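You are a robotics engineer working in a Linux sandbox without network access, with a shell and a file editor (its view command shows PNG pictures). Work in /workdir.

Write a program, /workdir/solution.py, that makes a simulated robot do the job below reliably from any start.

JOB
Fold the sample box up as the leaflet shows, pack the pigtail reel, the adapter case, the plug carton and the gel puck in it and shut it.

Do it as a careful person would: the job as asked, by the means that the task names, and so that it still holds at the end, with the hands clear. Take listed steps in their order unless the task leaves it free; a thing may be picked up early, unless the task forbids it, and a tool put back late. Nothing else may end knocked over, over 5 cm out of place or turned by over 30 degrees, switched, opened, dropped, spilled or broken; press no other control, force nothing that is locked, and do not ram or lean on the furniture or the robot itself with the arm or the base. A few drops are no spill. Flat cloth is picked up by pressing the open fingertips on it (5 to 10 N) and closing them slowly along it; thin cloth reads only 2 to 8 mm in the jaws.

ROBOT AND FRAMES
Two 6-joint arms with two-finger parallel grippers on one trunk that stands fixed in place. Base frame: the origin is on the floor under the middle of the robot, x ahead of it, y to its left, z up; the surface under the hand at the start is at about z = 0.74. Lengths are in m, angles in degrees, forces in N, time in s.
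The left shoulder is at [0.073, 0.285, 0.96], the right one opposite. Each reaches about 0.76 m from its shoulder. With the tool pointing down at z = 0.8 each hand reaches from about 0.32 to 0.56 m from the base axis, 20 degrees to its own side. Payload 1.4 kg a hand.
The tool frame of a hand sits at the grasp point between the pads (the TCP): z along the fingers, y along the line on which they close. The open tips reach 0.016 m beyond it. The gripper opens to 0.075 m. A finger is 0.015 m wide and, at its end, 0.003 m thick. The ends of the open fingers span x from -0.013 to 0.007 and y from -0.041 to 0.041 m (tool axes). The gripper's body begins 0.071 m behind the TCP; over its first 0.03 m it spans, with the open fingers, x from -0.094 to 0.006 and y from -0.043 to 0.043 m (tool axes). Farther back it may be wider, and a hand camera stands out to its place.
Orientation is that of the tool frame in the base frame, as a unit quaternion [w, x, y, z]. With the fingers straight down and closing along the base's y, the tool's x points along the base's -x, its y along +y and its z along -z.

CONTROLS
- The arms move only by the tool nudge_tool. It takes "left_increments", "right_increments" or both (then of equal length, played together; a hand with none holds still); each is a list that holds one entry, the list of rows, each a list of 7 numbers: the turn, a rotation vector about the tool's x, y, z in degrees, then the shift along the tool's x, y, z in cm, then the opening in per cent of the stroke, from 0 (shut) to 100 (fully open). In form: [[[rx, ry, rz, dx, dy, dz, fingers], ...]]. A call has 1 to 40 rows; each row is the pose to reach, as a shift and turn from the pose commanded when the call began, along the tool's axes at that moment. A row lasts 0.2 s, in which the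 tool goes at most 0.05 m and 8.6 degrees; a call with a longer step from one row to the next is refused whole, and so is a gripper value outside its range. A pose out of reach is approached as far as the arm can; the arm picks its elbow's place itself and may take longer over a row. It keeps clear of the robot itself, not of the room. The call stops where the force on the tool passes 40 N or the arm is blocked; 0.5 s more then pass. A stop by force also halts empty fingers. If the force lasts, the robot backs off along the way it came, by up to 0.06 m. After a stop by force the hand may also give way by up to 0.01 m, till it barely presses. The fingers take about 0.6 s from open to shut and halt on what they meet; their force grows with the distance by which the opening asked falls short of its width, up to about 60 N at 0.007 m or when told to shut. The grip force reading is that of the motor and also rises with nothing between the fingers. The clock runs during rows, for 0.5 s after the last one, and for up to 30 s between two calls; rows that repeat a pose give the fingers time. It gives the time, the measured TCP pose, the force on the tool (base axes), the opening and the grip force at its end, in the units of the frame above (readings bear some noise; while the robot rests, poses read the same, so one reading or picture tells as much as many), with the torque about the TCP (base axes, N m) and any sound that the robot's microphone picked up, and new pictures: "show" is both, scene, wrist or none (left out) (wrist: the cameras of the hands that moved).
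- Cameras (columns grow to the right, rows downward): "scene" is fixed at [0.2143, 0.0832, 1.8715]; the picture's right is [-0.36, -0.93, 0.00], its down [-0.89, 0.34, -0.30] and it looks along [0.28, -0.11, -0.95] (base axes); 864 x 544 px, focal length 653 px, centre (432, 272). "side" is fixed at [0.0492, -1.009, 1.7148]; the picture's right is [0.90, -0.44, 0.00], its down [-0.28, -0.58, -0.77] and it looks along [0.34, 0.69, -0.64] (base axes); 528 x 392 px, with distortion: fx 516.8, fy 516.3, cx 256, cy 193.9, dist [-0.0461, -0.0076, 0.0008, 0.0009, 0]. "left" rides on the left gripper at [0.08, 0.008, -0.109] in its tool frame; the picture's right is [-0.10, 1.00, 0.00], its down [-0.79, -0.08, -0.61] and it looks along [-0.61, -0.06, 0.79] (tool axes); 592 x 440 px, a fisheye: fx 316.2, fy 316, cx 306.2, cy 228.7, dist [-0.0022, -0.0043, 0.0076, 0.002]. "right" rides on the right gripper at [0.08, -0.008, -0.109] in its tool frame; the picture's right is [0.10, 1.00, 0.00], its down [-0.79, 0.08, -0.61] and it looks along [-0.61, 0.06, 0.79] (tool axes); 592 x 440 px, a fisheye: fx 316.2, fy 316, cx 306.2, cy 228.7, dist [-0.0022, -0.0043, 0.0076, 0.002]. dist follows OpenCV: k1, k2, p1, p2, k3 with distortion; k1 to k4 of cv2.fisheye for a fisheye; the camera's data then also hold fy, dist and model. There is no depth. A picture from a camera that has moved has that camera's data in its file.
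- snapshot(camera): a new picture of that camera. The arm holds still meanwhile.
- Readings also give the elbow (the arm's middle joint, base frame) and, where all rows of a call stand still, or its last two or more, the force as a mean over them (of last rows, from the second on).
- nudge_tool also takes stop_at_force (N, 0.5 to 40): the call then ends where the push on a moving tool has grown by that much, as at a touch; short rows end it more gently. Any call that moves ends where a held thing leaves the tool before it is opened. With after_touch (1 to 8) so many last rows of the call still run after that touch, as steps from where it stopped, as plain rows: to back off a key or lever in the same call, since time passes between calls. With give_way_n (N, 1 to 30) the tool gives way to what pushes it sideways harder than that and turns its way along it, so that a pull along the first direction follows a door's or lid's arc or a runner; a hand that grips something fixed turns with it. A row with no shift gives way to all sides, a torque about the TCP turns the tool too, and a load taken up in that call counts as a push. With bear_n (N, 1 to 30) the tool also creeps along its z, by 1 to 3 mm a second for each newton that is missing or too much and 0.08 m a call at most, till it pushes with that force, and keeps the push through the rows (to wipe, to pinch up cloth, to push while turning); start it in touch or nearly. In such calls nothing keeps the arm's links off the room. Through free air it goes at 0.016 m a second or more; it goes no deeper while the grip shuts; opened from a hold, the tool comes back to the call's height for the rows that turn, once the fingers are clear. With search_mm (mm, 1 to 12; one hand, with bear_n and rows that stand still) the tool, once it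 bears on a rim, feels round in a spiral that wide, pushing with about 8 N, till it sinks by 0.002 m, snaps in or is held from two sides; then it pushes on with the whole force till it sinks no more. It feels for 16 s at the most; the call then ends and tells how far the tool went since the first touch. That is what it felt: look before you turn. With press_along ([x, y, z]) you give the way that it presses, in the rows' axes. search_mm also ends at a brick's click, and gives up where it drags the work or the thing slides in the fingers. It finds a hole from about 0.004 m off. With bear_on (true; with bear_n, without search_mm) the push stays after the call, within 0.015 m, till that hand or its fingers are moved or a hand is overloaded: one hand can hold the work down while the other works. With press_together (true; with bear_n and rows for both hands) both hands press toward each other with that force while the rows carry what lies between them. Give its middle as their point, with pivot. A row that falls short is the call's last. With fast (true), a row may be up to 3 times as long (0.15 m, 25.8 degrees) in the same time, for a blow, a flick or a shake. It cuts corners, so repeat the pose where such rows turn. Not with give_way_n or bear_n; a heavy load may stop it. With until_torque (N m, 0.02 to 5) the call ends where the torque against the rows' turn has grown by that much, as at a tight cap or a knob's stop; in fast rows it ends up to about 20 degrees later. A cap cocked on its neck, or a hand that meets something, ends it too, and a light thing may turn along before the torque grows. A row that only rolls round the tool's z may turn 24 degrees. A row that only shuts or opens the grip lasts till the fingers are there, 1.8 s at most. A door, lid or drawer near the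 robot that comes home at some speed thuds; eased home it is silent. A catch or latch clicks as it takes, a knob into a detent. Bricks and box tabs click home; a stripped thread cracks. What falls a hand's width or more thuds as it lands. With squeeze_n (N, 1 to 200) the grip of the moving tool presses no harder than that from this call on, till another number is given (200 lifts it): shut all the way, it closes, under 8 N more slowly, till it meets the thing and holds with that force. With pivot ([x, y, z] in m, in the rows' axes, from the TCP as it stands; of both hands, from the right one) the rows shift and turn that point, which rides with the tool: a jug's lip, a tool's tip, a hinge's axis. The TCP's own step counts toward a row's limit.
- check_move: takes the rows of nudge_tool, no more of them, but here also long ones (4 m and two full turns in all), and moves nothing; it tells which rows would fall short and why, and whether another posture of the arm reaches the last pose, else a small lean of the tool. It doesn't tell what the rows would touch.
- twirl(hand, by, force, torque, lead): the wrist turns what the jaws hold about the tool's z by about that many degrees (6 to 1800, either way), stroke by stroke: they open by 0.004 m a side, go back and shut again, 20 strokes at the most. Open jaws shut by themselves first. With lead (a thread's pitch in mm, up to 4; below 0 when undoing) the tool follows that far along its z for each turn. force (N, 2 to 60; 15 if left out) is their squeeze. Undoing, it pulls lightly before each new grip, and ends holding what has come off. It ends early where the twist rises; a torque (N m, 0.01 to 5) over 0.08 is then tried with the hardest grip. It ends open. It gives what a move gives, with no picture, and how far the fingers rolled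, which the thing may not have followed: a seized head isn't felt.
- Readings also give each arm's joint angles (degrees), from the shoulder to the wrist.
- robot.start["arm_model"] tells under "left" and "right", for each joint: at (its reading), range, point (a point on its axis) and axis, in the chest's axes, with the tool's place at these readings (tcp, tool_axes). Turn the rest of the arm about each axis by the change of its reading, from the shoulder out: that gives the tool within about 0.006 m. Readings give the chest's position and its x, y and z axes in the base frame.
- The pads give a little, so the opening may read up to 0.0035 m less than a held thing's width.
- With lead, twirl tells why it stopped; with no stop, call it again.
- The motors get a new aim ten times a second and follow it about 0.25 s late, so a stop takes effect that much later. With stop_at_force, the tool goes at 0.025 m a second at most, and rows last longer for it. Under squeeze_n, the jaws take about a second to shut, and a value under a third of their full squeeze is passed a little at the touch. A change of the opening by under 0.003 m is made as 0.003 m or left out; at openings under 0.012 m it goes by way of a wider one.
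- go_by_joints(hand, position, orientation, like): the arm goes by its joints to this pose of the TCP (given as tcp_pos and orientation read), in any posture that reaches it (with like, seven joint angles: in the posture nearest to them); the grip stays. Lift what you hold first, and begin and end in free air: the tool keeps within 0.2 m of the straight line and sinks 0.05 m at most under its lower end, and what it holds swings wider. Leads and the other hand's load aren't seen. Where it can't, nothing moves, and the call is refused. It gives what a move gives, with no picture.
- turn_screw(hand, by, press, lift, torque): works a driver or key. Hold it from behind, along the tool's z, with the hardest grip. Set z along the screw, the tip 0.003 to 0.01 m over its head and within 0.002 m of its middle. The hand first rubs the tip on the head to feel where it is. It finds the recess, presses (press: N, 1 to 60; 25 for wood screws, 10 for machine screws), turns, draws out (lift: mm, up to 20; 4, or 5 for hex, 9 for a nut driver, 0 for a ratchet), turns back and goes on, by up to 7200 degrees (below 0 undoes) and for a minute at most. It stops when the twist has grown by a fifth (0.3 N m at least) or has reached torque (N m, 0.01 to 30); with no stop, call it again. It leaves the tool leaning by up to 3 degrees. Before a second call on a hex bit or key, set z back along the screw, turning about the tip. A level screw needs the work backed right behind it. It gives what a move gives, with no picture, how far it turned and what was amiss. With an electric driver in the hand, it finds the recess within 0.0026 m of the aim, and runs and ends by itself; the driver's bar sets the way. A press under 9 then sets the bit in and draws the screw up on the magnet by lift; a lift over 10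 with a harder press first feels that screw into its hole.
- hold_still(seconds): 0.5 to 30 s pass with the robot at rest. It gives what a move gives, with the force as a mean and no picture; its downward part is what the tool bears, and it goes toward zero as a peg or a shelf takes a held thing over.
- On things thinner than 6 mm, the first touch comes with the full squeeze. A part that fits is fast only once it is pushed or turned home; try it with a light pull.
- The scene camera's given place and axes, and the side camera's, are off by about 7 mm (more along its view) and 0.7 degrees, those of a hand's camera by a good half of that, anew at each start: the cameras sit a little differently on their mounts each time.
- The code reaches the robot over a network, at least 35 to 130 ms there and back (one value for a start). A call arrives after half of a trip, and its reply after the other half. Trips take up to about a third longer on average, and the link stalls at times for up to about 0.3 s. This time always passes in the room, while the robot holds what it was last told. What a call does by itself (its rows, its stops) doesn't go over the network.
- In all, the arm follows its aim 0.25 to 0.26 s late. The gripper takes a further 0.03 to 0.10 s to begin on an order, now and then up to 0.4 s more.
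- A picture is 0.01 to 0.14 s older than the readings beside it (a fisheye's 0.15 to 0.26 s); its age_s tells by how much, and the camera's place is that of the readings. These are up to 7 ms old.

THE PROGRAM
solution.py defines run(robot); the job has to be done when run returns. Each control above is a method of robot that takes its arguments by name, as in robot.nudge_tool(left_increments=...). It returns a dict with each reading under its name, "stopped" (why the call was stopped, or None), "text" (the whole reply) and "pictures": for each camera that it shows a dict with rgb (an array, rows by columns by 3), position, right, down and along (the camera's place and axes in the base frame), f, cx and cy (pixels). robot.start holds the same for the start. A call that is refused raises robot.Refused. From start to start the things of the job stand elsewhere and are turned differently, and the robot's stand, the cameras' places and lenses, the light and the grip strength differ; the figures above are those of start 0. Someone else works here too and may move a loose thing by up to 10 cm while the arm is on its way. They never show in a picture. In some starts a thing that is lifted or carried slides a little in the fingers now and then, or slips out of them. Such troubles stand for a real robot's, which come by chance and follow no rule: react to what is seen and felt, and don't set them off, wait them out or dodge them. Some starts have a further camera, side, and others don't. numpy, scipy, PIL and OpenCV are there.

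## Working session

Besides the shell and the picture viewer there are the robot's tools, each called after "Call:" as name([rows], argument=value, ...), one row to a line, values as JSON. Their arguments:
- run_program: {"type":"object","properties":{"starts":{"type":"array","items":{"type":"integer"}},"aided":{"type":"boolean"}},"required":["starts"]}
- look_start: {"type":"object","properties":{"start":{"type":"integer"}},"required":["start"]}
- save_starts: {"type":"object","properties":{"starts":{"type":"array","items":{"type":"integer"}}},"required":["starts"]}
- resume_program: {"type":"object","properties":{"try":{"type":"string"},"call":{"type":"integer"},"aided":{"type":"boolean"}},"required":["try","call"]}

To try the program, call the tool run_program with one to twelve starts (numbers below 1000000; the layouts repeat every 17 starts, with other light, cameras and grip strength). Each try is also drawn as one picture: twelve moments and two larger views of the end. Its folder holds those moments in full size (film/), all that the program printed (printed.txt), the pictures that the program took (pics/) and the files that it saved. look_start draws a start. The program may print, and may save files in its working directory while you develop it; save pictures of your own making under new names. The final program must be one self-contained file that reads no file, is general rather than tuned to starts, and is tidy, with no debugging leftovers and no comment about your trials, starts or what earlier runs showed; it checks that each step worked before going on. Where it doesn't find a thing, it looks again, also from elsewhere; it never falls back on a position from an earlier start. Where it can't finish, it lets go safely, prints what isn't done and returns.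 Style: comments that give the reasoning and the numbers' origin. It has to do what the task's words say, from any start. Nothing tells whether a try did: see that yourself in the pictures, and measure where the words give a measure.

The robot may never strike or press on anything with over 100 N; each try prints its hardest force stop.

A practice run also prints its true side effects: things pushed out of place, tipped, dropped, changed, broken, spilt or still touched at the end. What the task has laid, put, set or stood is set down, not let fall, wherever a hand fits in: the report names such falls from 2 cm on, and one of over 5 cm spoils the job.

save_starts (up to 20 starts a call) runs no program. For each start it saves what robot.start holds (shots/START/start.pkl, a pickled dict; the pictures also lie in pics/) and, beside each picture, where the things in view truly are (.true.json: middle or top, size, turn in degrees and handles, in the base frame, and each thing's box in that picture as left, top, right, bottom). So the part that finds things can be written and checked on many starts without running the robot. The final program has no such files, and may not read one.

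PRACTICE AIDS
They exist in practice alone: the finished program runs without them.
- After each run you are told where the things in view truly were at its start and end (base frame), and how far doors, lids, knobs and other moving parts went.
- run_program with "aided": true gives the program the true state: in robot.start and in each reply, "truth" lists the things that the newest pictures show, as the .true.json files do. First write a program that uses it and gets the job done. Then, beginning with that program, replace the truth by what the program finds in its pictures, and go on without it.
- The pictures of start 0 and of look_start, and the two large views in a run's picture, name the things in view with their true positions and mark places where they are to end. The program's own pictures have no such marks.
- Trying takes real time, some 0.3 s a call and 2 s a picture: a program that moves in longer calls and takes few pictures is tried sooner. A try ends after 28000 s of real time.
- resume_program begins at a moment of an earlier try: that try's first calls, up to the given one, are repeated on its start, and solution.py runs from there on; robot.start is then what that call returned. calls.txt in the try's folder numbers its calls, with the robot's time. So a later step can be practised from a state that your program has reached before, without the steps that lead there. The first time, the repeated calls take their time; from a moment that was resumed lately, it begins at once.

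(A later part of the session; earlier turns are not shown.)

```bash
cd /workdir; ls; ls src dev runs; cat src/a_geom.py
```

```text
L.py
__pycache__
dev
geo.py
ld.py
lg
log.txt
mk
mont.py
pics
runs
shots
solution.py
src
start0
t1.py
t10.py
t11.py
t12.py
t13.py
t14.py
t15.py
t2.py
t3.pkl
t3.py
t4.py
t5.py
t6.py
t7.py
t8.py
t9.py
dev:
aid0.py
box0.py
cam0.py
e1.py
e10.py
e11.py
e2.py
e3.py
e4.py
e5.py
e6.py
e7.py
e8.py
e9.py
fin0.py
kin0.py
lib0.py

runs:
002_start8
003_start8
004_start8
005_start8
006_start8
007_start8
008_start8
009_start8
010_start8
011_start8
012_start8
013_start8
014_start8
015_start8
016_start8
017_start8

src:
a_geom.py
b_vision.py
import cv2
import numpy as np
from scipy.spatial.transform import Rotation

# ---------------------------------------------------------------- geometry
# Lengths are in m, angles in degrees, poses are 4 x 4 matrices.

TABLE = 0.74
HANDS = ("left", "right")
OTHER = {"left": "right", "right": "left"}
SIDE = {"left": 1, "right": -1}  # the sign of y at that hand's shoulder
X, Y, UP = np.eye(3)
ZERO = np.zeros(3)


def sin(a):
    return np.sin(np.radians(a))


def cos(a):
    return np.cos(np.radians(a))


def unit(v):
    return np.asarray(v, float) / np.linalg.norm(v)


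def wrap(a, period=360):
    return (a + period / 2) % period - period / 2


def turn(vector):
    """Rotation matrix of a rotation vector."""
    return cv2.Rodrigues(np.radians(np.asarray(vector, float)))[0]


def turn_of(R):
    return np.degrees(Rotation.from_matrix(R[:3, :3]).as_rotvec())


def pose(R=np.eye(3), p=ZERO):
    T = np.eye(4)
    T[:3, :3], T[:3, 3] = R, p
    return T


def shift(p):
    return pose(p=p)


def inv(T):
    return pose(T[:3, :3].T, -T[:3, :3].T @ T[:3, 3])


def apply(T, points):
    return np.asarray(points) @ T[:3, :3].T + T[:3, 3]


def about(point, vector):
    """The motion that turns by a rotation vector about a point."""
    R = turn(vector)
    return pose(R, point - R @ point)


def on_table(x, y, yaw):
    return pose(turn(yaw * UP), [x, y, TABLE])


def yaw_of(T):
    return np.degrees(np.arctan2(T[1, 0], T[0, 0]))


def between(A, B, t):
    return pose(A[:3, :3] @ turn(t * turn_of(inv(A) @ B)), (1 - t) * A[:3, 3] + t * B[:3, 3])


# ---------------------------------------------------------------- the arms
# Link lengths and joint ranges are those of robot.start["arm_model"], in closed form.

LOW = np.array([-148, -88, 2, -88, 2, -118.0])
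HIGH = np.array([173, 118, 175, 88, 178, 118.0])
UPPER, FORE, KINK, NECK = 0.264, 0.2523, 13.76, 0.074
WRIST = np.array([-0.044, 0, -0.1664])  # where the last two axes meet, in the tool frame
TIP = np.array([0.001, 0, 0.016])  # the middle of the fingers' ends
STROKE = 0.075


def shoulder(hand):
    return np.array([0.06, 0.3 * SIDE[hand], 0.96])


def links(hand, q):
    """Shoulder, elbow, forearm's end, wrist, the axes of the neck between them, tool pose."""
    s = -SIDE[hand]
    A = turn(s * q[0] * UP)
    S = shoulder(hand) + 0.02 * A[:, 0]
    E = S + UPPER * A @ turn(q[1] * Y)[:, 2]
    F = E + FORE * A @ turn((q[1] + q[2] - KINK) * Y)[:, 2]
    N = A @ turn((q[1] + q[2] + q[3]) * Y)
    W = F + NECK * N[:, 2]
    R = N @ turn(s * (q[4] - 90) * X) @ turn(s * q[5] * UP)
    return S, E, F, W, N, pose(R, W - R @ WRIST)


def tool_at(hand, q):
    return links(hand, q)[-1]


def joints(hand, T):
    """Joint angles for a tool pose, and how far the tightest is from its limit (< 0: out of reach)."""
    s = -SIDE[hand]
    W = apply(T, WRIST) - shoulder(hand)
    az = np.arctan2(W[1], W[0])
    M = turn(-np.degrees(az) * UP) @ T[:3, :3]
    pitch = np.arctan2(M[0, 2], M[2, 2]) % (2 * np.pi)
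    r = np.hypot(W[0], W[1]) - 0.02 - NECK * np.sin(pitch)
    z = W[2] - NECK * np.cos(pitch)
    d = np.hypot(r, z)
    bend = np.arccos(np.clip((d * d - UPPER**2 - FORE**2) / (2 * UPPER * FORE), -1, 1))
    q2 = np.arctan2(r, z) - np.arctan2(FORE * np.sin(bend), UPPER + FORE * np.cos(bend))
    q3 = bend + np.radians(KINK)
    q5 = np.pi / 2 + s * np.arcsin(np.clip(-M[1, 2], -1, 1))
    q = np.degrees([s * az, q2, q3, pitch - q2 - q3, q5, s * np.arctan2(M[1, 0], M[1, 1])])
    return q, min((q - LOW).min(), (HIGH - q).min(), (UPPER + FORE - d) * 1000)


def torques(hand, q, point, force):
    """Joint torques that make a point of the tool push with this force."""
    s = -SIDE[hand]
    S, E, F, W, N, T = links(hand, q)
    axes = np.array([s * UP, N[:, 1], N[:, 1], N[:, 1], s * N[:, 0], s * T[:3, 2]])
    return np.cross(axes, apply(T, point) - [shoulder(hand), S, E, F, W, W]) @ force


def finger(side, gap):
    """The end of one finger's pad, in the tool frame."""
    return TIP + side * gap / 2 * Y


def tool(z, camera, place, point=TIP):
    """The tool pose with the fingers along z, the camera towards `camera` and `point` at `place`."""
    z = unit(z)
    x = unit(camera - z * (z @ camera))
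    R = np.c_[x, np.cross(z, x), z]
    return pose(R, place - R @ point)
```

```bash
cd /workdir; cat src/b_vision.py; cat L.py; cat mk; cat lg
```

```text
# ---------------------------------------------------------------- cameras

def camera_pose(pic):
    return pose(np.c_[pic["right"], pic["down"], pic["along"]], pic["position"])


def project(pic, P):
    """Pixels of points given in the camera's frame."""
    x, y, z = P[..., 0], P[..., 1], P[..., 2]
    if pic.get("model") == "fisheye":
        r = np.hypot(x, y) + 1e-12
        t = np.arctan2(r, z)
        scale = t * np.polyval([*pic["dist"][::-1], 1], t * t) / r
        a, b = x * scale, y * scale
    else:
        a, b = x / np.maximum(z, 1e-6), y / np.maximum(z, 1e-6)
        if "dist" in pic:
            k1, k2, p1, p2, k3 = pic["dist"]
            r2 = a * a + b * b
            scale = np.polyval([k3, k2, k1, 1], r2)
            a, b = (a * scale + 2 * p1 * a * b + p2 * (r2 + 2 * a * a),
                    b * scale + p1 * (r2 + 2 * b * b) + 2 * p2 * a * b)
    return np.stack([pic["f"] * a + pic["cx"], pic.get("fy", pic["f"]) * b + pic["cy"]], -1)


def sample(image, pixels):
    """Image values between pixels; the first pixel's middle is at (0.5, 0.5)."""
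    q = np.clip(pixels - 0.5, -9, 9999).astype(np.float32)
    return cv2.remap(image, q[..., 0], q[..., 1], cv2.INTER_LINEAR)


def colours(pic):
    """Log red/green, log blue/green and log brightness, each less the mat's.

    Measuring against the teal mat takes out every camera's own cast and exposure."""
    if "colours" not in pic:
        log = np.log(pic["rgb"].astype(np.float32) + 12)
        c = np.dstack([log[..., 0] - log[..., 1], log[..., 2] - log[..., 1], log.mean(2)])
        mat = np.array([-0.36, 0.01, 4.95], np.float32)
        for reach in (0.16, 0.07):
            near = (abs(c[..., 0] - mat[0]) < reach) & (abs(c[..., 1] - mat[1]) < 0.7 * reach)
            if near.sum() > 500:
                mat = np.median(c[near], 0)
        pic["colours"] = c - mat
    return pic["colours"]


def nudged(T, x):
    """A pose changed by three turns (degrees) and three shifts (mm) along its own axes."""
    return T @ pose(turn(x[:3]), x[3:6] / 1000)


def solve(residual, x, spread, scales, weight=1.0):
    """One robust Gauss-Newton step, with a prior of the given spread about zero."""
    r = residual(x)
    J = np.array([(residual(x + 0.01 * e) - r) / 0.01 for e in np.eye(len(x))]).T
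    prior, step = 1 / np.asarray(spread, float) ** 2, np.zeros(len(x))
    for scale in scales:
        w = weight / (1 + ((r + J @ step) / scale) ** 2) / max(1.0, scale) ** 2
        step = -np.linalg.solve(J.T @ (J * w[:, None]) + np.diag(prior), J.T @ (w * r) + prior * x)
    return x + step


def steepest(profile, s):
    """Where each row of values rises most, between the positions s."""
    g = np.maximum(np.diff(profile, axis=1), 0) ** 2
    return (g * (s[..., 1:] + s[..., :-1]) / 2).sum(1) / (g.sum(1) + 1e-9)


def fit_mount(pic, M, gap):
    """The hand camera's true pose in the tool frame, from its given pose M and the fingers' outline.

    The mounts are some 4 mm off, more than the card is thick. The outline (mm) runs up a finger's
    back, over its 2.75 mm end and down the flared side of its pad."""
    points, along = [], []
    for s in (-1, 1):
        corners = np.array([[6, 6.3, -4.7], [6, 2.75, 15.3], [6, 0, 15.3], [-5, 0, 15.3], [-22, 0, -4.7]])
        corners = (corners / 1000 + gap / 2 * Y) * [1, s, 1]
        stops = np.linspace(0.05, 0.85, 9), np.linspace(0.4, 0.6, 5), (0.3, 0.5, 0.7), np.linspace(0.15, 0.9, 7)
        for a, b, ts in zip(corners, corners[1:], stops):
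            points += [a + (b - a) * t for t in ts]
            along += [s * unit(b - a)] * len(ts)
    points, half = np.array(points), len(points) // 2
    uv = project(pic, apply(inv(M), points))
    t = project(pic, apply(inv(M), points + 0.001 * np.array(along))) - uv
    normal = np.c_[-t[:, 1], t[:, 0]] / np.linalg.norm(t, axis=1)[:, None]
    grey = cv2.GaussianBlur(pic["rgb"].astype(np.float32).sum(2), (0, 0), 0.7)
    log = np.log(grey + 30)
    shifts = np.mgrid[-24:25, -24:25].reshape(2, -1).T[:, None]
    score = np.clip(sample(log, uv + shifts + 2 * normal) - sample(log, uv + shifts - 2 * normal), -0.5, 0.5)
    uv[:half] += shifts[score[:, :half].sum(1).argmax()]
    uv[half:] += shifts[score[:, half:].sum(1).argmax()]
    s = np.arange(-3.5, 3.51, 0.5)
    profile = sample(grey, uv[:, None] + normal[:, None] * s[:, None])
    seen, clear = uv + normal * steepest(profile, s)[:, None], profile[:, -1] > 1.3 * profile[:, 0]

    def residual(x):
        return ((project(pic, apply(inv(nudged(M, x)), points)) - seen) * normal).sum(1)

    x = np.zeros(6)
    for scale in (20, 3, 1, 0.5, 0.4):
        x = solve(residual, x, [0.3] * 3 + [3] * 3, [scale], 4.0 * clear)
    return nudged(M, x), np.mean(clear & (abs(residual(x)) < 0.7))


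# ---------------------------------------------------------------- the box
# Box frame: on the table under the base's middle, x along the long side, y towards the lid.
# The panels' outlines (mm) were measured in pictures of the flat blank.

CARD = 0.003


def make_panels():
    """name: (parent, a point on its crease, the crease's axis, outline in the flat blank)."""
    def mirrored(outline):
        return [(-x, y) for x, y in outline][::-1]

    def whole(half):
        return half + mirrored(half)

    P = {"base": ("", (0, 0), (0, 0), whole([(91.5, -76.5), (91.5, 76.5)]))}
    P["front"] = ("base", (0, -76.5), (-1, 0), whole([(93, -121.7), (93, -76.5)]))
    P["top"] = ("front", (0, -121.7), (-1, 0), whole([(88.6, -128.4), (88.6, -121.7)]))
    P["inner"] = ("top", (0, -128.4), (-1, 0), whole(
        [(33, -171.2), (34.5, -174.1), (66.1, -174.1), (67.6, -171.2), (85.8, -171.2), (88.6, -128.4)]))
    P["back"] = ("base", (0, 76.5), (1, 0), whole([(91.4, 76.5), (91.4, 121.3)]))
    P["lid"] = ("back", (0, 121.3), (1, 0), whole([(87, 121.3), (87, 264.5)]))
    P["flap"] = ("lid", (0, 264.5), (1, 0), whole([(82.5, 264.5), (70.2, 301.3)]))
    for s, flip in ((1, list), (-1, mirrored)):
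        P["side", s] = ("base", (91.5 * s, 0), (0, -s), flip(
            [(91.5, -73.2), (136.5, -73.2), (136.5, 73.2), (91.5, 73.2)]))
        P["ear", s, -1] = (("side", s), (0, -73.2), (-1, 0), flip(
            [(94.9, -131.7), (124.6, -131.7), (134.6, -111.9), (134.6, -73.2), (94.9, -73.2)]))
        P["ear", s, 1] = (("side", s), (0, 73.2), (1, 0), flip(
            [(94.9, 73.2), (134.6, 73.2), (134.6, 105.5), (124.5, 125.7), (94.9, 125.7)]))
        P["wing", s] = ("lid", (87 * s, 0), (0, -s), flip(
            [(87, 127.2), (100, 132.8), (112, 146.4), (123.9, 168.4), (123.9, 243.5), (87, 258.2)]))
    slot = [(32.2, -72.1), (32.2, -67.5), (68.7, -67.5), (68.7, -72.1)]
    return ({name: (parent, np.array([*pivot, 1.5]) / 1000, np.array([*axis, 0.0]), np.array(outline) / 1000)
             for name, (parent, pivot, axis, outline) in P.items()},
            [np.array(slot) / 1000, np.array(mirrored(slot)) / 1000])


PANELS, SLOTS = make_panels()


def frames(angles):
    """Where each panel has gone from its place in the flat blank, at these crease angles."""
    F = {"": np.eye(4)}
    for name, (parent, pivot, axis, _) in PANELS.items():
        F[name] = F[parent] @ about(pivot, axis * angles.get(name, 0.0))
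    del F[""]
    return F


def inside(outline, p):
    a, b = outline[None], np.roll(outline, -1, 0)[None]
    x, y = p[:, None, 0], p[:, None, 1]
    crosses = (a[..., 1] > y) != (b[..., 1] > y)
    crosses &= x < a[..., 0] + (y - a[..., 1]) * (b[..., 0] - a[..., 0]) / (b[..., 1] - a[..., 1] + 1e-15)
    return crosses.sum(1) % 2 == 1


def rim_points(step=0.005):
    """Points round every panel and slot: the panel's number, the point and the way out of the card."""
    rows = []
    for k, outline in [(k, p[3]) for k, p in enumerate(PANELS.values())] + [(0, slot) for slot in SLOTS]:
        for a, b in zip(outline, np.roll(outline, -1, 0)):
            n, t = round(np.linalg.norm(b - a) / step), unit(b - a)
            rows += [(k, *(a + (b - a) * (i + 0.5) / n), CARD / 2, t[1], -t[0], 0) for i in range(n)]
    rows = np.array(rows)
    return rows[:, 0].astype(int), rows[:, 1:4], rows[:, 4:]


RIM = rim_points()


def placed(F, panel, P):
    M = np.array(list(F.values()))[panel]
    return np.einsum("nij,nj->ni", M[:, :3, :3], P) + M[:, :3, 3]


def first_hit(F, eye, rays):
    """The multiple of each ray at which it first meets the card (inf: never)."""
    nearest = np.full(len(rays), np.inf)
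    for name, T in F.items():
        o, d = apply(inv(T), eye), rays @ T[:3, :3]
        for face in (0, CARD):
            t = (face - o[2]) / np.where(abs(d[:, 2]) < 1e-9, 1e-9, d[:, 2])
            p = o[:2] + t[:, None] * d[:, :2]
            hit = (t > 0) & (t < nearest) & inside(PANELS[name][3], p)
            if name == "base":
                hit &= ~inside(SLOTS[0], p) & ~inside(SLOTS[1], p)
            nearest[hit] = t[hit]
    return nearest


def silhouette(pic, C, angles):
    """The rim points that a camera at C (box frame) sees against the mat, their pixels and normals."""
    panel, P, out = RIM
    F, eye, Ci = frames(angles), C[:3, 3], inv(C)
    R = np.array(list(F.values()))[panel, :3, :3]
    out, up = np.einsum("nij,nj->ni", R, out), R[:, :, 2]
    along, view = np.cross(up, out), placed(F, panel, P) - eye
    distance = np.linalg.norm(view, axis=1)
    # Of a cut edge that faces the camera the far corner makes the outline, else the near one.
    corner = np.sign((up * view).sum(1)) * np.where((out * view).sum(1) < 0, 1, -1)
    P = P + np.outer(corner * CARD / 2, UP)
    points = placed(F, panel, P)
    beside = np.cross(view, along)
    beside *= (np.sign((beside * out).sum(1)) / (np.linalg.norm(beside, axis=1) + 1e-9))[:, None]
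    uv = project(pic, apply(Ci, points))
    t = project(pic, apply(Ci, points + 0.001 * along)) - uv
    normal = np.c_[t[:, 1], -t[:, 0]] / (np.linalg.norm(t, axis=1)[:, None] + 1e-9)
    normal *= np.sign(((project(pic, apply(Ci, points + 0.001 * beside)) - uv) * normal).sum(1))[:, None]
    size = np.array(pic["rgb"].shape[1::-1])
    k = np.flatnonzero((uv > 4).all(1) & (uv < size - 4).all(1) & (apply(Ci, points)[:, 2] > 0.01))
    past = points[k] + beside[k] * np.maximum(0.0022, 2.5 * distance[k] / pic["f"])[:, None]
    k = k[np.isinf(first_hit(F, eye, past - eye))]
    return panel[k], P[k], uv[k], normal[k]


def card_edges(pic, uv, normal, reach):
    """How far along each normal brown card gives way to teal mat, and where it does so at all."""
    rgb = pic["rgb"].astype(np.float32)
    s = np.arange(-reach - 4, reach + 4.01, 0.5)
    line = sample(rgb, uv[:, None] + normal[:, None] * s[:, None])
    warm = line[..., 0] - line[..., 2]
    tone, i = warm / (line.sum(2) + 30), np.arange(8, len(s) - 8)
    card = np.max([tone[:, i - k] for k in (4, 6, 8)], 0) > 0.09
    mat = np.min([tone[:, i + k] for k in (3, 5, 7)], 0) < -0.05
    drop = tone[:, i - 3] - tone[:, i + 3] + tone[:, i - 1] - tone[:, i + 1]
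    score = np.where(card & mat, drop * (1 - 0.5 * (s[i] / reach) ** 2), 0)
    window = i[score.argmax(1)][:, None] + np.arange(-6, 7)
    return steepest(-np.take_along_axis(warm, window, 1), s[window]), score.max(1) > 0.12


def track_box(pic, C, angles, free=(), reaches=(30, 20, 12, 6, 3, 3), spread=(3.0, 10.0, 20.0)):
    """Fits the camera's pose in the box frame, and the creases named in `free`, to the card's outline.

    Gives both, with the number of outline points that fit to 1.5 px."""
    def state(x):
        return nudged(C, x), {**angles, **{n: angles.get(n, 0.0) + a for n, a in zip(free, x[6:])}}

    x = np.zeros(6 + len(free))
    for reach in reaches:
        panel, P, uv, normal = silhouette(pic, *state(x))
        if len(uv) < 10:
            return C, angles, 0
        offset, found = card_edges(pic, uv, normal, reach)
        if found.sum() < 10:
            return C, angles, 0
        panel, P, seen, normal = panel[found], P[found], (uv + normal * offset[:, None])[found], normal[found]

        def residual(x):
            camera, now = state(x)
            return ((project(pic, apply(inv(camera), placed(frames(now), panel, P))) - seen) * normal).sum(1)

        x = solve(residual, x, np.repeat(spread, (3, 3, len(free))), np.geomspace(reach / 2, max(0.6, reach / 8), 5))
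    return *state(x), int((abs(residual(x)) < 1.5).sum())


# ---------------------------------------------------------------- finding things on the table

CELL = 0.002
GRID = np.stack(np.meshgrid(np.arange(0.05, 0.9, CELL), np.arange(-0.66, 0.66, CELL), indexing="ij"), -1)


def from_above(pic, camera, height):
    """The picture's colours laid out on the level plane at this height over the table."""
    P = apply(inv(camera), np.dstack([GRID, np.full(GRID.shape[:2], TABLE + height)]))
    uv = project(pic, P)
    uv[P[..., 2] < 0.3 * np.linalg.norm(P, axis=2)] = -9
    return sample(colours(pic), uv)


def find_blank(pic):
    """The flat blank's pose from a picture that shows most of it, or None."""
    camera = camera_pose(pic)
    a, b, _ = np.moveaxis(from_above(pic, camera, CARD)[::2, ::2], -1, 0)
    card, mat = (a > 0.42) & (a < 0.75) & (b < -0.14) & (b > -0.5), (np.hypot(a, b) < 0.12) & (a != 0)
    evidence = np.pad(card.astype(np.float32) - mat, 80)
    best = (0, None)
    for yaw in range(-180, 180, 4):
        stamp = np.zeros((161, 161), np.float32)
        for *_, outline in PANELS.values():
            cv2.fillPoly(stamp, [np.int32((outline @ turn(yaw * UP)[:2, :2].T)[:, ::-1] / (2 * CELL) + 80.5)], 1)
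        _, score, _, (j, i) = cv2.minMaxLoc(cv2.matchTemplate(evidence, stamp, cv2.TM_CCORR) / stamp.sum())
        if score > best[0]:
            best = (score, on_table(*GRID[2 * i, 2 * j], yaw))
    if best[0] < 0.5:
        return None
    C, _, fitted = track_box(pic, inv(best[1]) @ camera, {}, reaches=(12, 6, 3, 3), spread=(1.5, 25.0, 1))
    if fitted < 60:
        return None
    B = camera @ inv(C)
    # The table is level and its height known, which settles the distance along the line of sight.
    eye = camera[:3, 3]
    return on_table(*(eye + (B[:3, 3] - eye) * (eye[2] - TABLE) / (eye[2] - B[2, 3]))[:2], yaw_of(B))


class Item:
    """A thing to pack: its size (no width: round), a test for its colour, the area that colour covers."""

    def __init__(self, name, length, width, height, colour, area):
        self.name, self.length, self.width, self.height = name, length, width or length, height
        self.round, self.colour, self.area = not width, colour, area
        ring = ([(cos(a), sin(a)) for a in range(0, 360, 10)] if self.round else [(1, 1), (-1, 1), (-1, -1), (1, -1)])
        self.corners = np.array([(x * length / 2, y * self.width / 2, z) for x, y in ring for z in (0, height)])
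        self.pose = None


def make_items():
    """Sizes were measured in pictures; the colour tests take log red/green and log blue/green less the mat's."""
    return [Item("pigtail reel", 0.054, 0, 0.020, lambda a, b: (a > 0.2) & (a < 0.48) & (b < -0.42), 10e-4),
            Item("adapter case", 0.068, 0.046, 0.020, lambda a, b: (a < -0.12) & (b < -0.2), 15e-4),
            Item("plug carton", 0.080, 0.036, 0.019, lambda a, b: (a < 0.22) & (b > 0.25), 13e-4),
            Item("gel puck", 0.042, 0, 0.018, lambda a, b: (a > 0.76) & (b < -0.3), 9e-4)]


def item_outline(pic, item, P):
    """Points on the outline of an item at P in the camera's frame, their pixels and outward normals."""
    hull = cv2.convexHull(project(pic, apply(P, item.corners)).astype(np.float32), returnPoints=False)[:, 0]
    points, along = [], []
    for a, b in zip(item.corners[hull], item.corners[np.roll(hull, -1)]):
        n = max(1, round(np.linalg.norm(b - a) / 0.005))
        points += [a + (b - a) * (i + 0.5) / n for i in range(n)]
        along += [unit(b - a)] * n
    points = np.array(points)
    uv = project(pic, apply(P, points))
    t = project(pic, apply(P, points + 0.001 * np.array(along))) - uv
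    normal = np.c_[t[:, 1], -t[:, 0]] / (np.linalg.norm(t, axis=1)[:, None] + 1e-9)
    return points, uv, normal * np.sign(((uv - uv.mean(0)) * normal).sum(1))[:, None]


def fit_item(pic, camera, item, T, spread):
    """Refines an item's pose from its outline against the mat; gives it with the share of outline that fits."""
    a, b, _ = np.moveaxis(cv2.GaussianBlur(colours(pic), (0, 0), 0.7), -1, 0)
    off_mat, Ci, x = np.minimum(np.hypot(a, b), 0.32), inv(camera), np.zeros(6)
    pixels_per_mm = pic["f"] / np.linalg.norm(T[:3, 3] - camera[:3, 3]) / 1000
    for reach in np.maximum(np.array([14, 9, 5, 3, 2]) * pixels_per_mm, 2.5):
        points, uv, normal = item_outline(pic, item, Ci @ nudged(T, x))
        s = np.arange(-reach - 3, reach + 3.01, 0.5)
        line, i = sample(off_mat, uv[:, None] + normal[:, None] * s[:, None]), np.arange(6, len(s) - 6)
        edge = (line[:, i - 4] > 0.2) & (line[:, i + 6] < 0.11) & (line[:, i + 6] > 0)
        score = np.where(edge, (line[:, i - 2] - line[:, i + 2]) * (1 - 0.5 * (s[i] / reach) ** 2), 0)
        # Blur spreads a strong colour outwards, so the edge itself is taken from the plain picture.
        near, found = s[i[score.argmax(1)]][:, None] + np.arange(-3.5, 2.01, 0.5), score.max(1) > 0.04
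        rgb = sample(pic["rgb"].astype(np.float32), uv[:, None] + normal[:, None] * near[..., None])
        change = np.linalg.norm(np.diff(rgb, axis=1, prepend=rgb[:, :1]), axis=2).cumsum(1)
        seen = uv + normal * steepest(change, near)[:, None]

        def residual(x):
            return ((project(pic, apply(Ci @ nudged(T, x), points)) - seen) * normal).sum(1)

        x = solve(residual, x, spread, np.geomspace(reach / 2, max(0.8, reach / 6), 3), found)
    return nudged(T, x), np.mean(found & (abs(residual(x)) < max(1.2, pixels_per_mm)))


def find_item(pic, camera, item, exact_height):
    """Looks for an item lying on the mat anywhere in the picture; its pose or None."""
    a, b, _ = np.moveaxis(from_above(pic, camera, item.height), -1, 0)
    patches = cv2.morphologyEx(np.uint8(item.colour(a, b)), cv2.MORPH_CLOSE, np.ones((7, 7), np.uint8))
    count, labels, stats, _ = cv2.connectedComponentsWithStats(patches)
    best = (0.45, None)
    spread = [0.3, 0.3, 25, 20, 20, 1] if exact_height else [3, 3, 25, 20, 20, 8]
    for k in range(1, count):
        if not 0.2 < stats[k, cv2.CC_STAT_AREA] * CELL**2 / item.area < 3.5:
            continue
        cells = GRID[labels == k]
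        long = np.linalg.eigh(np.cov(cells.T))[1][:, 1]
        for extra in (0,) if item.round else (0, 60, -60):
            guess = on_table(*cells.mean(0), np.degrees(np.arctan2(long[1], long[0])) + extra)
            T, share = fit_item(pic, camera, item, guess, spread)
            if share > best[0]:
                best = (share, T)
    return best[1]
import glob,sys,pickle,json,time
for f in ('a_geom','b_vision'): exec(open(f'/workdir/src/{f}.py').read())
from PIL import Image
np.set_printoptions(precision=4, suppress=True, linewidth=200)
def rdir(n=None): return sorted(glob.glob('/workdir/runs/*'))[-1] if n is None else glob.glob(f'/workdir/runs/{n:03d}_*')[0]
def load(n=None): return pickle.load(open(rdir(n)+'/log.pkl','rb'))
def show(ims,cols=3,scale=1,out='/workdir/pics/m.png'):
    ims=[cv2.resize(i,None,fx=scale,fy=scale,interpolation=cv2.INTER_AREA) for i in ims]
    h=max(i.shape[0] for i in ims);w=max(i.shape[1] for i in ims);W=np.zeros((h*((len(ims)+cols-1)//cols),w*cols,3),np.uint8)
    for j,i in enumerate(ims): W[j//cols*h:j//cols*h+i.shape[0],j%cols*w:j%cols*w+i.shape[1]]=i
    Image.fromarray(W).save(out)
def truth(s):
    T={}
    for f in glob.glob(f'/workdir/shots/{s}/pics/*.true.json'):
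        for t in json.load(open(f))['things']: T[t['name']]=t
    return T
def start(s): return pickle.load(open(f'/workdir/shots/{s}/start.pkl','rb'))
#!/bin/bash
cd /workdir; cat dev/lib0.py dev/kin0.py dev/cam0.py dev/box0.py dev/fin0.py dev/aid0.py dev/$1.py > solution.py; python3 -m py_compile solution.py
#!/bin/bash
cat $(ls -d /workdir/runs/*|tail -1)/log.txt
```

```bash
cd /workdir; cat dev/lib0.py dev/kin0.py dev/aid0.py dev/e11.py; cat t14.py t15.py
```

```text
import numpy as np, cv2, pickle, time, os
from scipy.spatial.transform import Rotation as Rot
np.set_printoptions(precision=4, suppress=True, linewidth=200)
HANDS=("left","right")
def q2R(q): return Rot.from_quat([q[1],q[2],q[3],q[0]]).as_matrix()
def R2q(R):
    x,y,z,w=Rot.from_matrix(R).as_quat(); return [float(w),float(x),float(y),float(z)]
def rotv(v): return Rot.from_rotvec(np.radians(np.asarray(v,float))).as_matrix()
def logR(R): return np.degrees(Rot.from_matrix(R).as_rotvec())
def Rx(a): return rotv([a,0,0])
def Ry(a): return rotv([0,a,0])
def Rz(a): return rotv([0,0,a])
def pose(R=None,p=(0,0,0)):
    T=np.eye(4)
    if R is not None: T[:3,:3]=R
    T[:3,3]=p; return T
def inv(T): return pose(T[:3,:3].T,-T[:3,:3].T@T[:3,3])
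DOWN=np.diag([-1.,1,-1])
class Bot:
    def __init__(s,robot):
        s.r=robot; s.last=robot.start; s.n=0
        s.cmd={h:s.read(h) for h in HANDS}
        s.grip={h:min(100.,robot.start[h+"_finger_gap"]/0.075*100) for h in HANDS}
        s.log=[]
    def read(s,h): return pose(q2R(s.last[h+"_orientation"]),s.last[h+"_tcp_pos"])
    def took(s,rep):
        s.n+=1
        s.last={**s.last,**rep}; s.log.append(rep); return rep
    def path(s,T0,g0,ways,v=0.03,w=7.):
        out=[]
        for T1,g1 in ways:
            d=T1[:3,3]-T0[:3,3]; r=logR(T0[:3,:3].T@T1[:3,:3])
            n=int(max(1,np.ceil(np.linalg.norm(d)/v-1e-6),np.ceil(np.linalg.norm(r)/w-1e-6)))
            for i in range(1,n+1): out.append((pose(T0[:3,:3]@rotv(r*i/n),T0[:3,3]+d*i/n),g1))
            T0=T1
        return out
    def move(s,left=None,right=None,v=0.03,w=7.,show="none",**kw):
        P={}
        for h,ways in (("left",left),("right",right)):
            if ways is None: continue
            if not isinstance(ways,list): ways=[ways]
            ww=[];g=s.grip[h]
            for x in ways:
                if isinstance(x,tuple): T,g=x
                else: T=x
                ww.append((T,g))
            P[h]=s.path(s.cmd[h],s.grip[h],ww,v,w)
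        n=max(len(p) for p in P.values())
        for h in P: P[h]+= [P[h][-1]]*(n-len(P[h]))
        for k in range(0,n,40):
            a={}
            for h in P:
                rows=[]
                for T,g in P[h][k:k+40]:
                    D=inv(s.cmd[h])@T
                    rows.append([float(x) for x in [*logR(D[:3,:3]),*(D[:3,3]*100),g]])
                a[h+"_increments"]=[rows]
            rep=s.took(s.r.nudge_tool(show=show if k+40>=n else "none",**a,**kw))
            for h in P: s.cmd[h],s.grip[h]=P[h][k:k+40][-1]
            rep["cmd"]=dict(s.cmd)
            if rep["stopped"]:
                print("STOP",s.n,rep["stopped"]); s.save(); raise SystemExit
        return rep
    def err(s,h):
        T=s.read(h);C=s.cmd[h]
        return f"{h} p={T[:3,3]} dp={np.round((T[:3,3]-C[:3,3])*1000,1)} dr={np.round(logR(T[:3,:3]@C[:3,:3].T),1)} F={s.last[h+'_contact_force']} q={s.last[h+'_joint angles']} gap={s.last[h+'_finger_gap']}"
    def save(s,name="log.pkl"): pickle.dump([s.r.start]+s.log,open(name,"wb"))
def tool(z,x,p):
    z=np.array(z,float);z/=np.linalg.norm(z);x=np.array(x,float);x-=z*(x@z);x/=np.linalg.norm(x)
    return pose(np.c_[x,np.cross(z,x),z],p)
SIGN={"left":-1,"right":1}
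QLO=np.array([-148,-88,2,-88,2,-118.]);QHI=np.array([173,118,175,88,178,118.])
UPPER,FORE,KINK,NECK=0.264,0.2523,13.76,0.074
WRIST=np.array([-0.044,0,-0.1664])
def links(h,q):
    s=SIGN[h];A=Rz(s*q[0]);S=np.array([.06,-.3*s,.96])+A@[.02,0,0]
    E=S+A@Ry(q[1])@[0,0,UPPER];J=E+A@Ry(q[1]+q[2]-KINK)@[0,0,FORE]
    N=A@Ry(q[1]+q[2]+q[3]);W=J+N@[0,0,NECK];R=N@Rx(s*(q[4]-90))@Rz(s*q[5])
    return S,E,J,W,N,pose(R,W-R@WRIST)
def fk(h,q): return links(h,q)[-1]
def ik(h,T):
    s=SIGN[h];W=T[:3,3]+T[:3,:3]@WRIST-[.06,-.3*s,.96]
    az=np.arctan2(W[1],W[0]);c,n=np.cos(az),np.sin(az);M=np.array([[c,n,0],[-n,c,0],[0,0,1]])@T[:3,:3]
    phi=np.arctan2(M[0,2],M[2,2])%(2*np.pi);b=np.arcsin(np.clip(-M[1,2],-1,1));roll=np.arctan2(M[1,0],M[1,1])
    r=np.hypot(W[0],W[1])-.02-NECK*np.sin(phi);z=W[2]-NECK*np.cos(phi);d=np.hypot(r,z)
    cb=(d*d-UPPER**2-FORE**2)/(2*UPPER*FORE);bend=np.arccos(np.clip(cb,-1,1))
    q2=np.arctan2(r,z)-np.arctan2(FORE*np.sin(bend),UPPER+FORE*np.cos(bend));q3=bend+np.radians(KINK)
    q=np.degrees([s*az,q2,q3,phi-q2-q3,s*b+np.pi/2,s*roll])
    m=min((q-QLO).min(),(QHI-q).min(),(UPPER+FORE-d)*1000)
    return q,m
def q6(rep,h): return np.delete(np.array(rep[h+"_joint angles"],float),2)
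def jac(h,q,point=(0,0,0)):
    """m per rad of a point given in the tool frame, and the joints' axes"""
    s=SIGN[h];S,E,J,W,N,T=links(h,q);n=N[:,1];p=xf(T,point)
    ax=np.array([[0,0,s],n,n,n,s*N[:,0],s*T[:3,2]]);at=np.array([[.06,-.3*s,0],S,E,J,W,W])
    return np.vstack([np.cross(ax,p-at).T,ax.T])
KP=np.array([80,80,80,10,10,10.])
STICK=np.array([.4,1.15,1.15,.9,.8,.6])
class Way:
    def __init__(s,T,grip=None,push=(0,0,0),v=.02,w=6.,wait=0,at=(.001,0,.016)): s.at=at;s.T,s.grip,s.push,s.v,s.w,s.wait=T,grip,np.array(push,float),v,w,wait
class Bot2(Bot):
    def __init__(s,robot):
        super().__init__(robot)
        s.aim=dict(s.cmd);s.push={h:np.zeros(3) for h in HANDS};s.lead={h:np.zeros(6) for h in HANDS}
    def rows(s,h,ways):
        T0,g,f0=s.aim[h],s.grip[h],s.push[h];q0=ik(h,T0)[0];lead=s.lead[h];out=[]
        for W in ways:
            g=g if W.grip is None else W.grip
            P=s.path(T0,g,[(W.T,g)],W.v,W.w);n=max(len(P),int(np.ceil(np.linalg.norm(W.push-f0)/4)))
            if n>len(P):
                d=W.T[:3,3]-T0[:3,3];r=logR(T0[:3,:3].T@W.T[:3,:3]);P=[(pose(T0[:3,:3]@rotv(r*i/n),T0[:3,3]+d*i/n),g) for i in range(1,n+1)]
            for i,(T,_) in enumerate(P):
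                f=f0+(W.push-f0)*(i+1)/n;q,m=ik(h,T)
                if m<0: print("UNREACHABLE",h,q,m)
                lead=np.clip(lead+(q-q0)*4,-STICK,STICK);q0=q
                out.append((fk(h,q+lead+np.degrees(jac(h,q,W.at)[:3].T@f/KP)),g))
            out+=[out[-1]]*W.wait
            T0,f0=W.T,W.push
        s.aim[h],s.push[h],s.lead[h]=T0,f0,lead
        return out
    def go(s,left=None,right=None,show="none",**kw):
        a={h:s.rows(h,w if isinstance(w,list) else [w]) for h,w in (("left",left),("right",right)) if w is not None}
        return s.move(v=.049,w=8.5,show=show,**a,**kw)
TIP=np.array([0.001,0,0.016])
def tip_at(z,x,p):
    T=tool(z,x,p);T[:3,3]-=T[:3,:3]@TIP;return T
def tip(T): return T[:3,:3]@TIP+T[:3,3]
SH={"left front ear":"lfe","left back ear":"lbe","right front ear":"rfe","right back ear":"rbe","left side":"ls","right side":"rs","front wall":"fw","wall top":"wt","inner wall":"iw","back wall":"bw","lid":"lid","lid flap":"flap","left lid wing":"lw","right lid wing":"rw"}
def tr(b):
    o=[]
    for t in b.last.get("truth",[]):
        n=t["name"]
        if n=="sample box": o.insert(0,f"box {t['centre']} {t['yaw']} t{t['tilt']}")
        elif "now" in t and abs(t["now"])>0.4: o.append(f"{SH[n[11:]]}={t['now']}")
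    return " ".join(o)
def true_box(b):
    for t in b.last["truth"]:
        if t["name"]=="sample box": return pose(Rz(t["yaw"]),[*t["centre"][:2],0.74])
def say(b,msg,B,*hs):
    s=f"[{b.n}] {msg}: "
    for h in hs:
        T=b.read(h)
        s+=f"{h[0]} tip={np.round(tip(inv(B)@T)*1000,1)} cmd={np.round(tip(inv(B)@b.cmd[h])*1000,1)} dr={np.round(logR(B[:3,:3].T@T[:3,:3]@b.cmd[h][:3,:3].T@B[:3,:3]),1)} F={np.round(B[:3,:3].T@b.last[h+'_contact_force'],1)} "
    extra=[l for l in b.last["text"].split("\n") if not any(l.startswith(k) for k in("left_","right_","time","chest","left joints","right joints","taken"))]
    print(s,tr(b),extra if extra else "")
_LOG=open("log.txt","w")
def print(*a):
    _LOG.write(" ".join(str(x) for x in a)+"\n");_LOG.flush()
def ftip(z,x,p,side,gap):
    T=tool(z,x,p);T[:3,3]-=T[:3,:3]@[.001,side*gap/2,0.016];return T
def angles(b): 
    A=getattr(b,"ang",{})
    for t in b.last.get("truth",[]):
        if "now" in t: A[SH[t["name"][11:]]]=t["now"]
    b.ang=A;return A
def mount(b,h,st=None):
    if not hasattr(b,"M"): b.M={}
    if h not in b.M:
        st=b.r.start;p=st["pictures"][h];M=inv(pose(q2R(st[h+"_orientation"]),st[h+"_tcp_pos"]))@cam_pose(p);g=st[h+"_finger_gap"]
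        b.M[h]=nudge(M,fit_mount(p,M,g,finger_edges(p,M,g))[0])
    return b.M[h]
def look(b,h,settle=.5,msg="look",pt=TIP):
    if settle: b.took(b.r.hold_still(seconds=settle))
    pic=b.took(b.r.snapshot(camera=h))["pictures"][h]
    cam=b.read(h)@mount(b,h)
    B=true_box(b);C,A,n,tot,med=track(pic,inv(B)@cam,angles(b))
    pic.pop("tone",0);b.log[-1]["C"]=C;b.log[-1]["ang"]=dict(A)
    Bh=cam@inv(C);T=inv(Bh)@b.read(h)
    print(f"[{b.n}] {msg} {h} {n}/{tot} {med:.2f} tip={np.round(xf(T,pt)*1000,1).tolist()} z={np.round(T[:3,2],2)} F={np.round(Bh[:3,:3].T@b.last[h+'_contact_force'],1)}",tr(b))
    return Bh
def mark(b,name):
    if "time" not in b.log[-1] or "left_tcp_pos" not in b.log[-1]: b.took(b.r.hold_still(seconds=.5))
    for h in HANDS: mount(b,h)
    st={k:v for k,v in b.__dict__.items() if k not in("r","log")};st["last"]={k:v for k,v in b.last.items() if k!="pictures"}
    pickle.dump(st,open(f"ck_{name}.pkl","wb"));print(f"=== mark {name} call {b.n}")
def stages(robot,fs):
    b=Bot2(robot)
    if robot.start["time"]>1:
        d,name=open("/workdir/resume.txt").read().split()
        b.__dict__.update(pickle.load(open(f"/workdir/runs/{d}/ck_{name}.pkl","rb")))
        fs=fs[[n for n,_ in fs].index(name)+1:]
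    try:
        for n,f in fs: f(b);mark(b,n)
    except Exception:
        import traceback;print(traceback.format_exc())
    b.save()
UP=np.array([0,0,1.])
def sind(a): return np.sin(np.radians(a))
def cosd(a): return np.cos(np.radians(a))
OTHER={"left":"right","right":"left"}
def tips(b,h,m,settle=.5):
    g=b.last[h+"_finger_gap"];b.B=getattr(b,"B",{})
    b.B[h]=look(b,h,settle,msg=m+f" g={g*1000:.1f}/{b.last[h+'_finger_force']}",pt=[[.001,-g/2,.016],[.001,g/2,.016]] if g>.005 else TIP);return b.B[h]
def park(b,h):
    T=b.aim[h].copy();T[2,3]=max(T[2,3],.88)
    b.go(**{h:[Way(T,v=.03),Way(pose(Ry(-15)@DOWN,[.36,-SIGN[h]*.27,.92]),100,v=.04,w=8)]})
def buckle(b,h,s):
    B=true_box(b);Rb=B[:3,:3];b.B=getattr(b,"B",{});b.B[h]=B
    u=np.array([-s,0,0.]);H=np.array([.0915*s,-.03,.0015]);a=.006;lean=10
    def P(tilt,gap,dz=0,f=(0,0,0),grip=None,**k):
        y=-u*cosd(tilt)+UP*sind(tilt);z=(-u*sind(tilt)-UP*cosd(tilt))*cosd(lean)+np.array([0,sind(lean),0])
        x=np.cross(y,z);x*=-np.sign(x[1])
        p=H+a*u+(.0022+dz+max(0,.003*sind(tilt)))*UP
        return Way(b.B[h]@ftip(z,x,p,s,gap),gap/.075*100 if grip is None else grip,Rb@np.array(f,float),at=(.001,s*gap/2,.016),**k)
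    go=lambda w,**k:b.go(**{h:w},**k)
    G=.060
    go(P(-2.5,G,.07,v=.035));go(P(-2.5,G,.03));tips(b,h,"above")
    go(P(-2.5,G,.006));tips(b,h,"near")
    go([P(-2.5,G,0,v=.004),P(-2.5,G,0,-24*UP)]);tips(b,h,"press")
    go([P(-2.5,.051,0,-24*UP+2*u,grip=0,wait=4)],squeeze_n=16);tips(b,h,"squeeze")
    for th in (12,24,36,48):
        d=np.array([a+.045*cosd(th),.045*sind(th)-.002])
        tilt=np.degrees(np.arctan2(d[1],d[0]));g=np.hypot(*d)
        go(P(tilt,g,0,-24*UP+5*u,grip=0,w=3));tips(b,h,f"th {th}")
    go(P(tilt,.062,0,-12*UP,wait=3));tips(b,h,"open")
    go(P(tilt,.062,0.04));park(b,h)
def fold(b,h,s):
    B=true_box(b);Rb=B[:3,:3];b.B[h]=B;n="rs" if s>0 else "ls"
    u=np.array([-s,0,0.]);H=np.array([.0915*s,-.02,.0015]);lean=8
    def P(th,r,gap,grip=None,f=(0,0,0),off=(0,0,0),**k):
        e=-u*cosd(th)+UP*sind(th);z=-e*cosd(lean)+np.array([0,sind(lean),0]);x=np.cross(np.cross(e,[0,1,0]),z);x*=-np.sign(x[1])
        return Way(b.B[h]@tip_at(z,x,H+r*e+off),gap/.075*100 if grip is None else grip,Rb@np.array(f,float),**k)
    go=lambda w,**k:b.go(**{h:w},**k)
    t0=45;G=.030
    lowtip=lambda d:(H-.052*u+.002*UP+d)+(u*sind(t0)+UP*cosd(t0))*(G/2+.002)-H
    go(P(t0,0,G,off=lowtip(.06*UP),v=.035));tips(b,h,"above")
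    go(P(t0,0,G,off=lowtip(.01*UP-.004*u)));tips(b,h,"near")
    go([P(t0,0,G,off=lowtip(0*UP),v=.005),P(t0,0,G,off=lowtip(.022*u+.001*UP),v=.005)]);tips(b,h,"under")
    go(P(t0,.02,0,wait=5),squeeze_n=40);tips(b,h,"shut")
    for th in (60,75,90,105,115):
        go(P(th,.02,0,f=-4*UP,w=4));tips(b,h,f"th {th}")
    go(P(92,.02,0,f=-2*UP,w=4));tips(b,h,"back")
    go(P(92,.02,.03,wait=3));tips(b,h,"open")
    go(P(92,.07,.03));tips(b,h,"out");park(b,h)
def run(robot):
    stages(robot,[("park",lambda b:park(b,"left")),("bl",lambda b:buckle(b,"right",-1)),("fl",lambda b:fold(b,"left",-1))])
exec(open('L.py').read())
for s in range(17):
    st=start(s);T=truth(s);o=[]
    for c in ('scene','side'):
        if c not in st['pictures']: continue
        p=st['pictures'][c];t0=time.time();B=find_blank(p);t=T['sample box']
        o=[f"{s} {c} box "+("-" if B is None else f"{np.round((B[:2,3]-t['centre'][:2])*1000)} {wrap(yaw_of(B)-t['yaw']):.0f}")]
        for it in make_items():
            P=find_item(p,camera_pose(p),it,True);t=T[it.name]
            o.append("-" if P is None else f"{np.round((P[:2,3]-t['centre'][:2])*1000)}"+("" if it.round else f" {wrap(yaw_of(P)-t['yaw'],180):.0f}"))
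        print(*o,f"{time.time()-t0:.1f}s",sep=' | ')
    for h in HANDS:
        p=st['pictures'][h];q=st[h+'_orientation'];M=inv(pose(Rotation.from_quat(np.roll(q,-1)).as_matrix(),st[h+'_tcp_pos']))@camera_pose(p)
        M2,sh=fit_mount(p,M,st[h+'_finger_gap'])
        if sh<.9: print('   mount',h,sh)
exec(open('L.py').read())
for s in (1,2,5,6,7,8,11,12,13,15,16):
    st=start(s);T=truth(s);p=st['pictures']['scene'];o=[]
    for it in make_items():
        t=T[it.name];a,b,_=np.moveaxis(from_above(p,camera_pose(p),it.height),-1,0);near=np.linalg.norm(GRID-t['centre'][:2],axis=2)<.06
        m=np.uint8(it.colour(a,b)&near);m=cv2.morphologyEx(m,cv2.MORPH_CLOSE,np.ones((7,7),np.uint8))
        sh=fit_item(p,camera_pose(p),it,on_table(*(GRID[m>0].mean(0) if m.any() else t['centre'][:2]),t['yaw']),[.3,.3,25,20,20,1])[1]
        o.append(f"{m.sum()*CELL**2/it.area:.2f} {sh:.2f}")
    print(s,*o,sep=' | ')
it=make_items()[3];t=truth(8)[it.name];p=start(8)['pictures']['scene'];l,tp,r,b=t['box'];c=colours(p);print(np.round(c[(tp+b)//2+6,l-8:r+16,:2].T,2))
```

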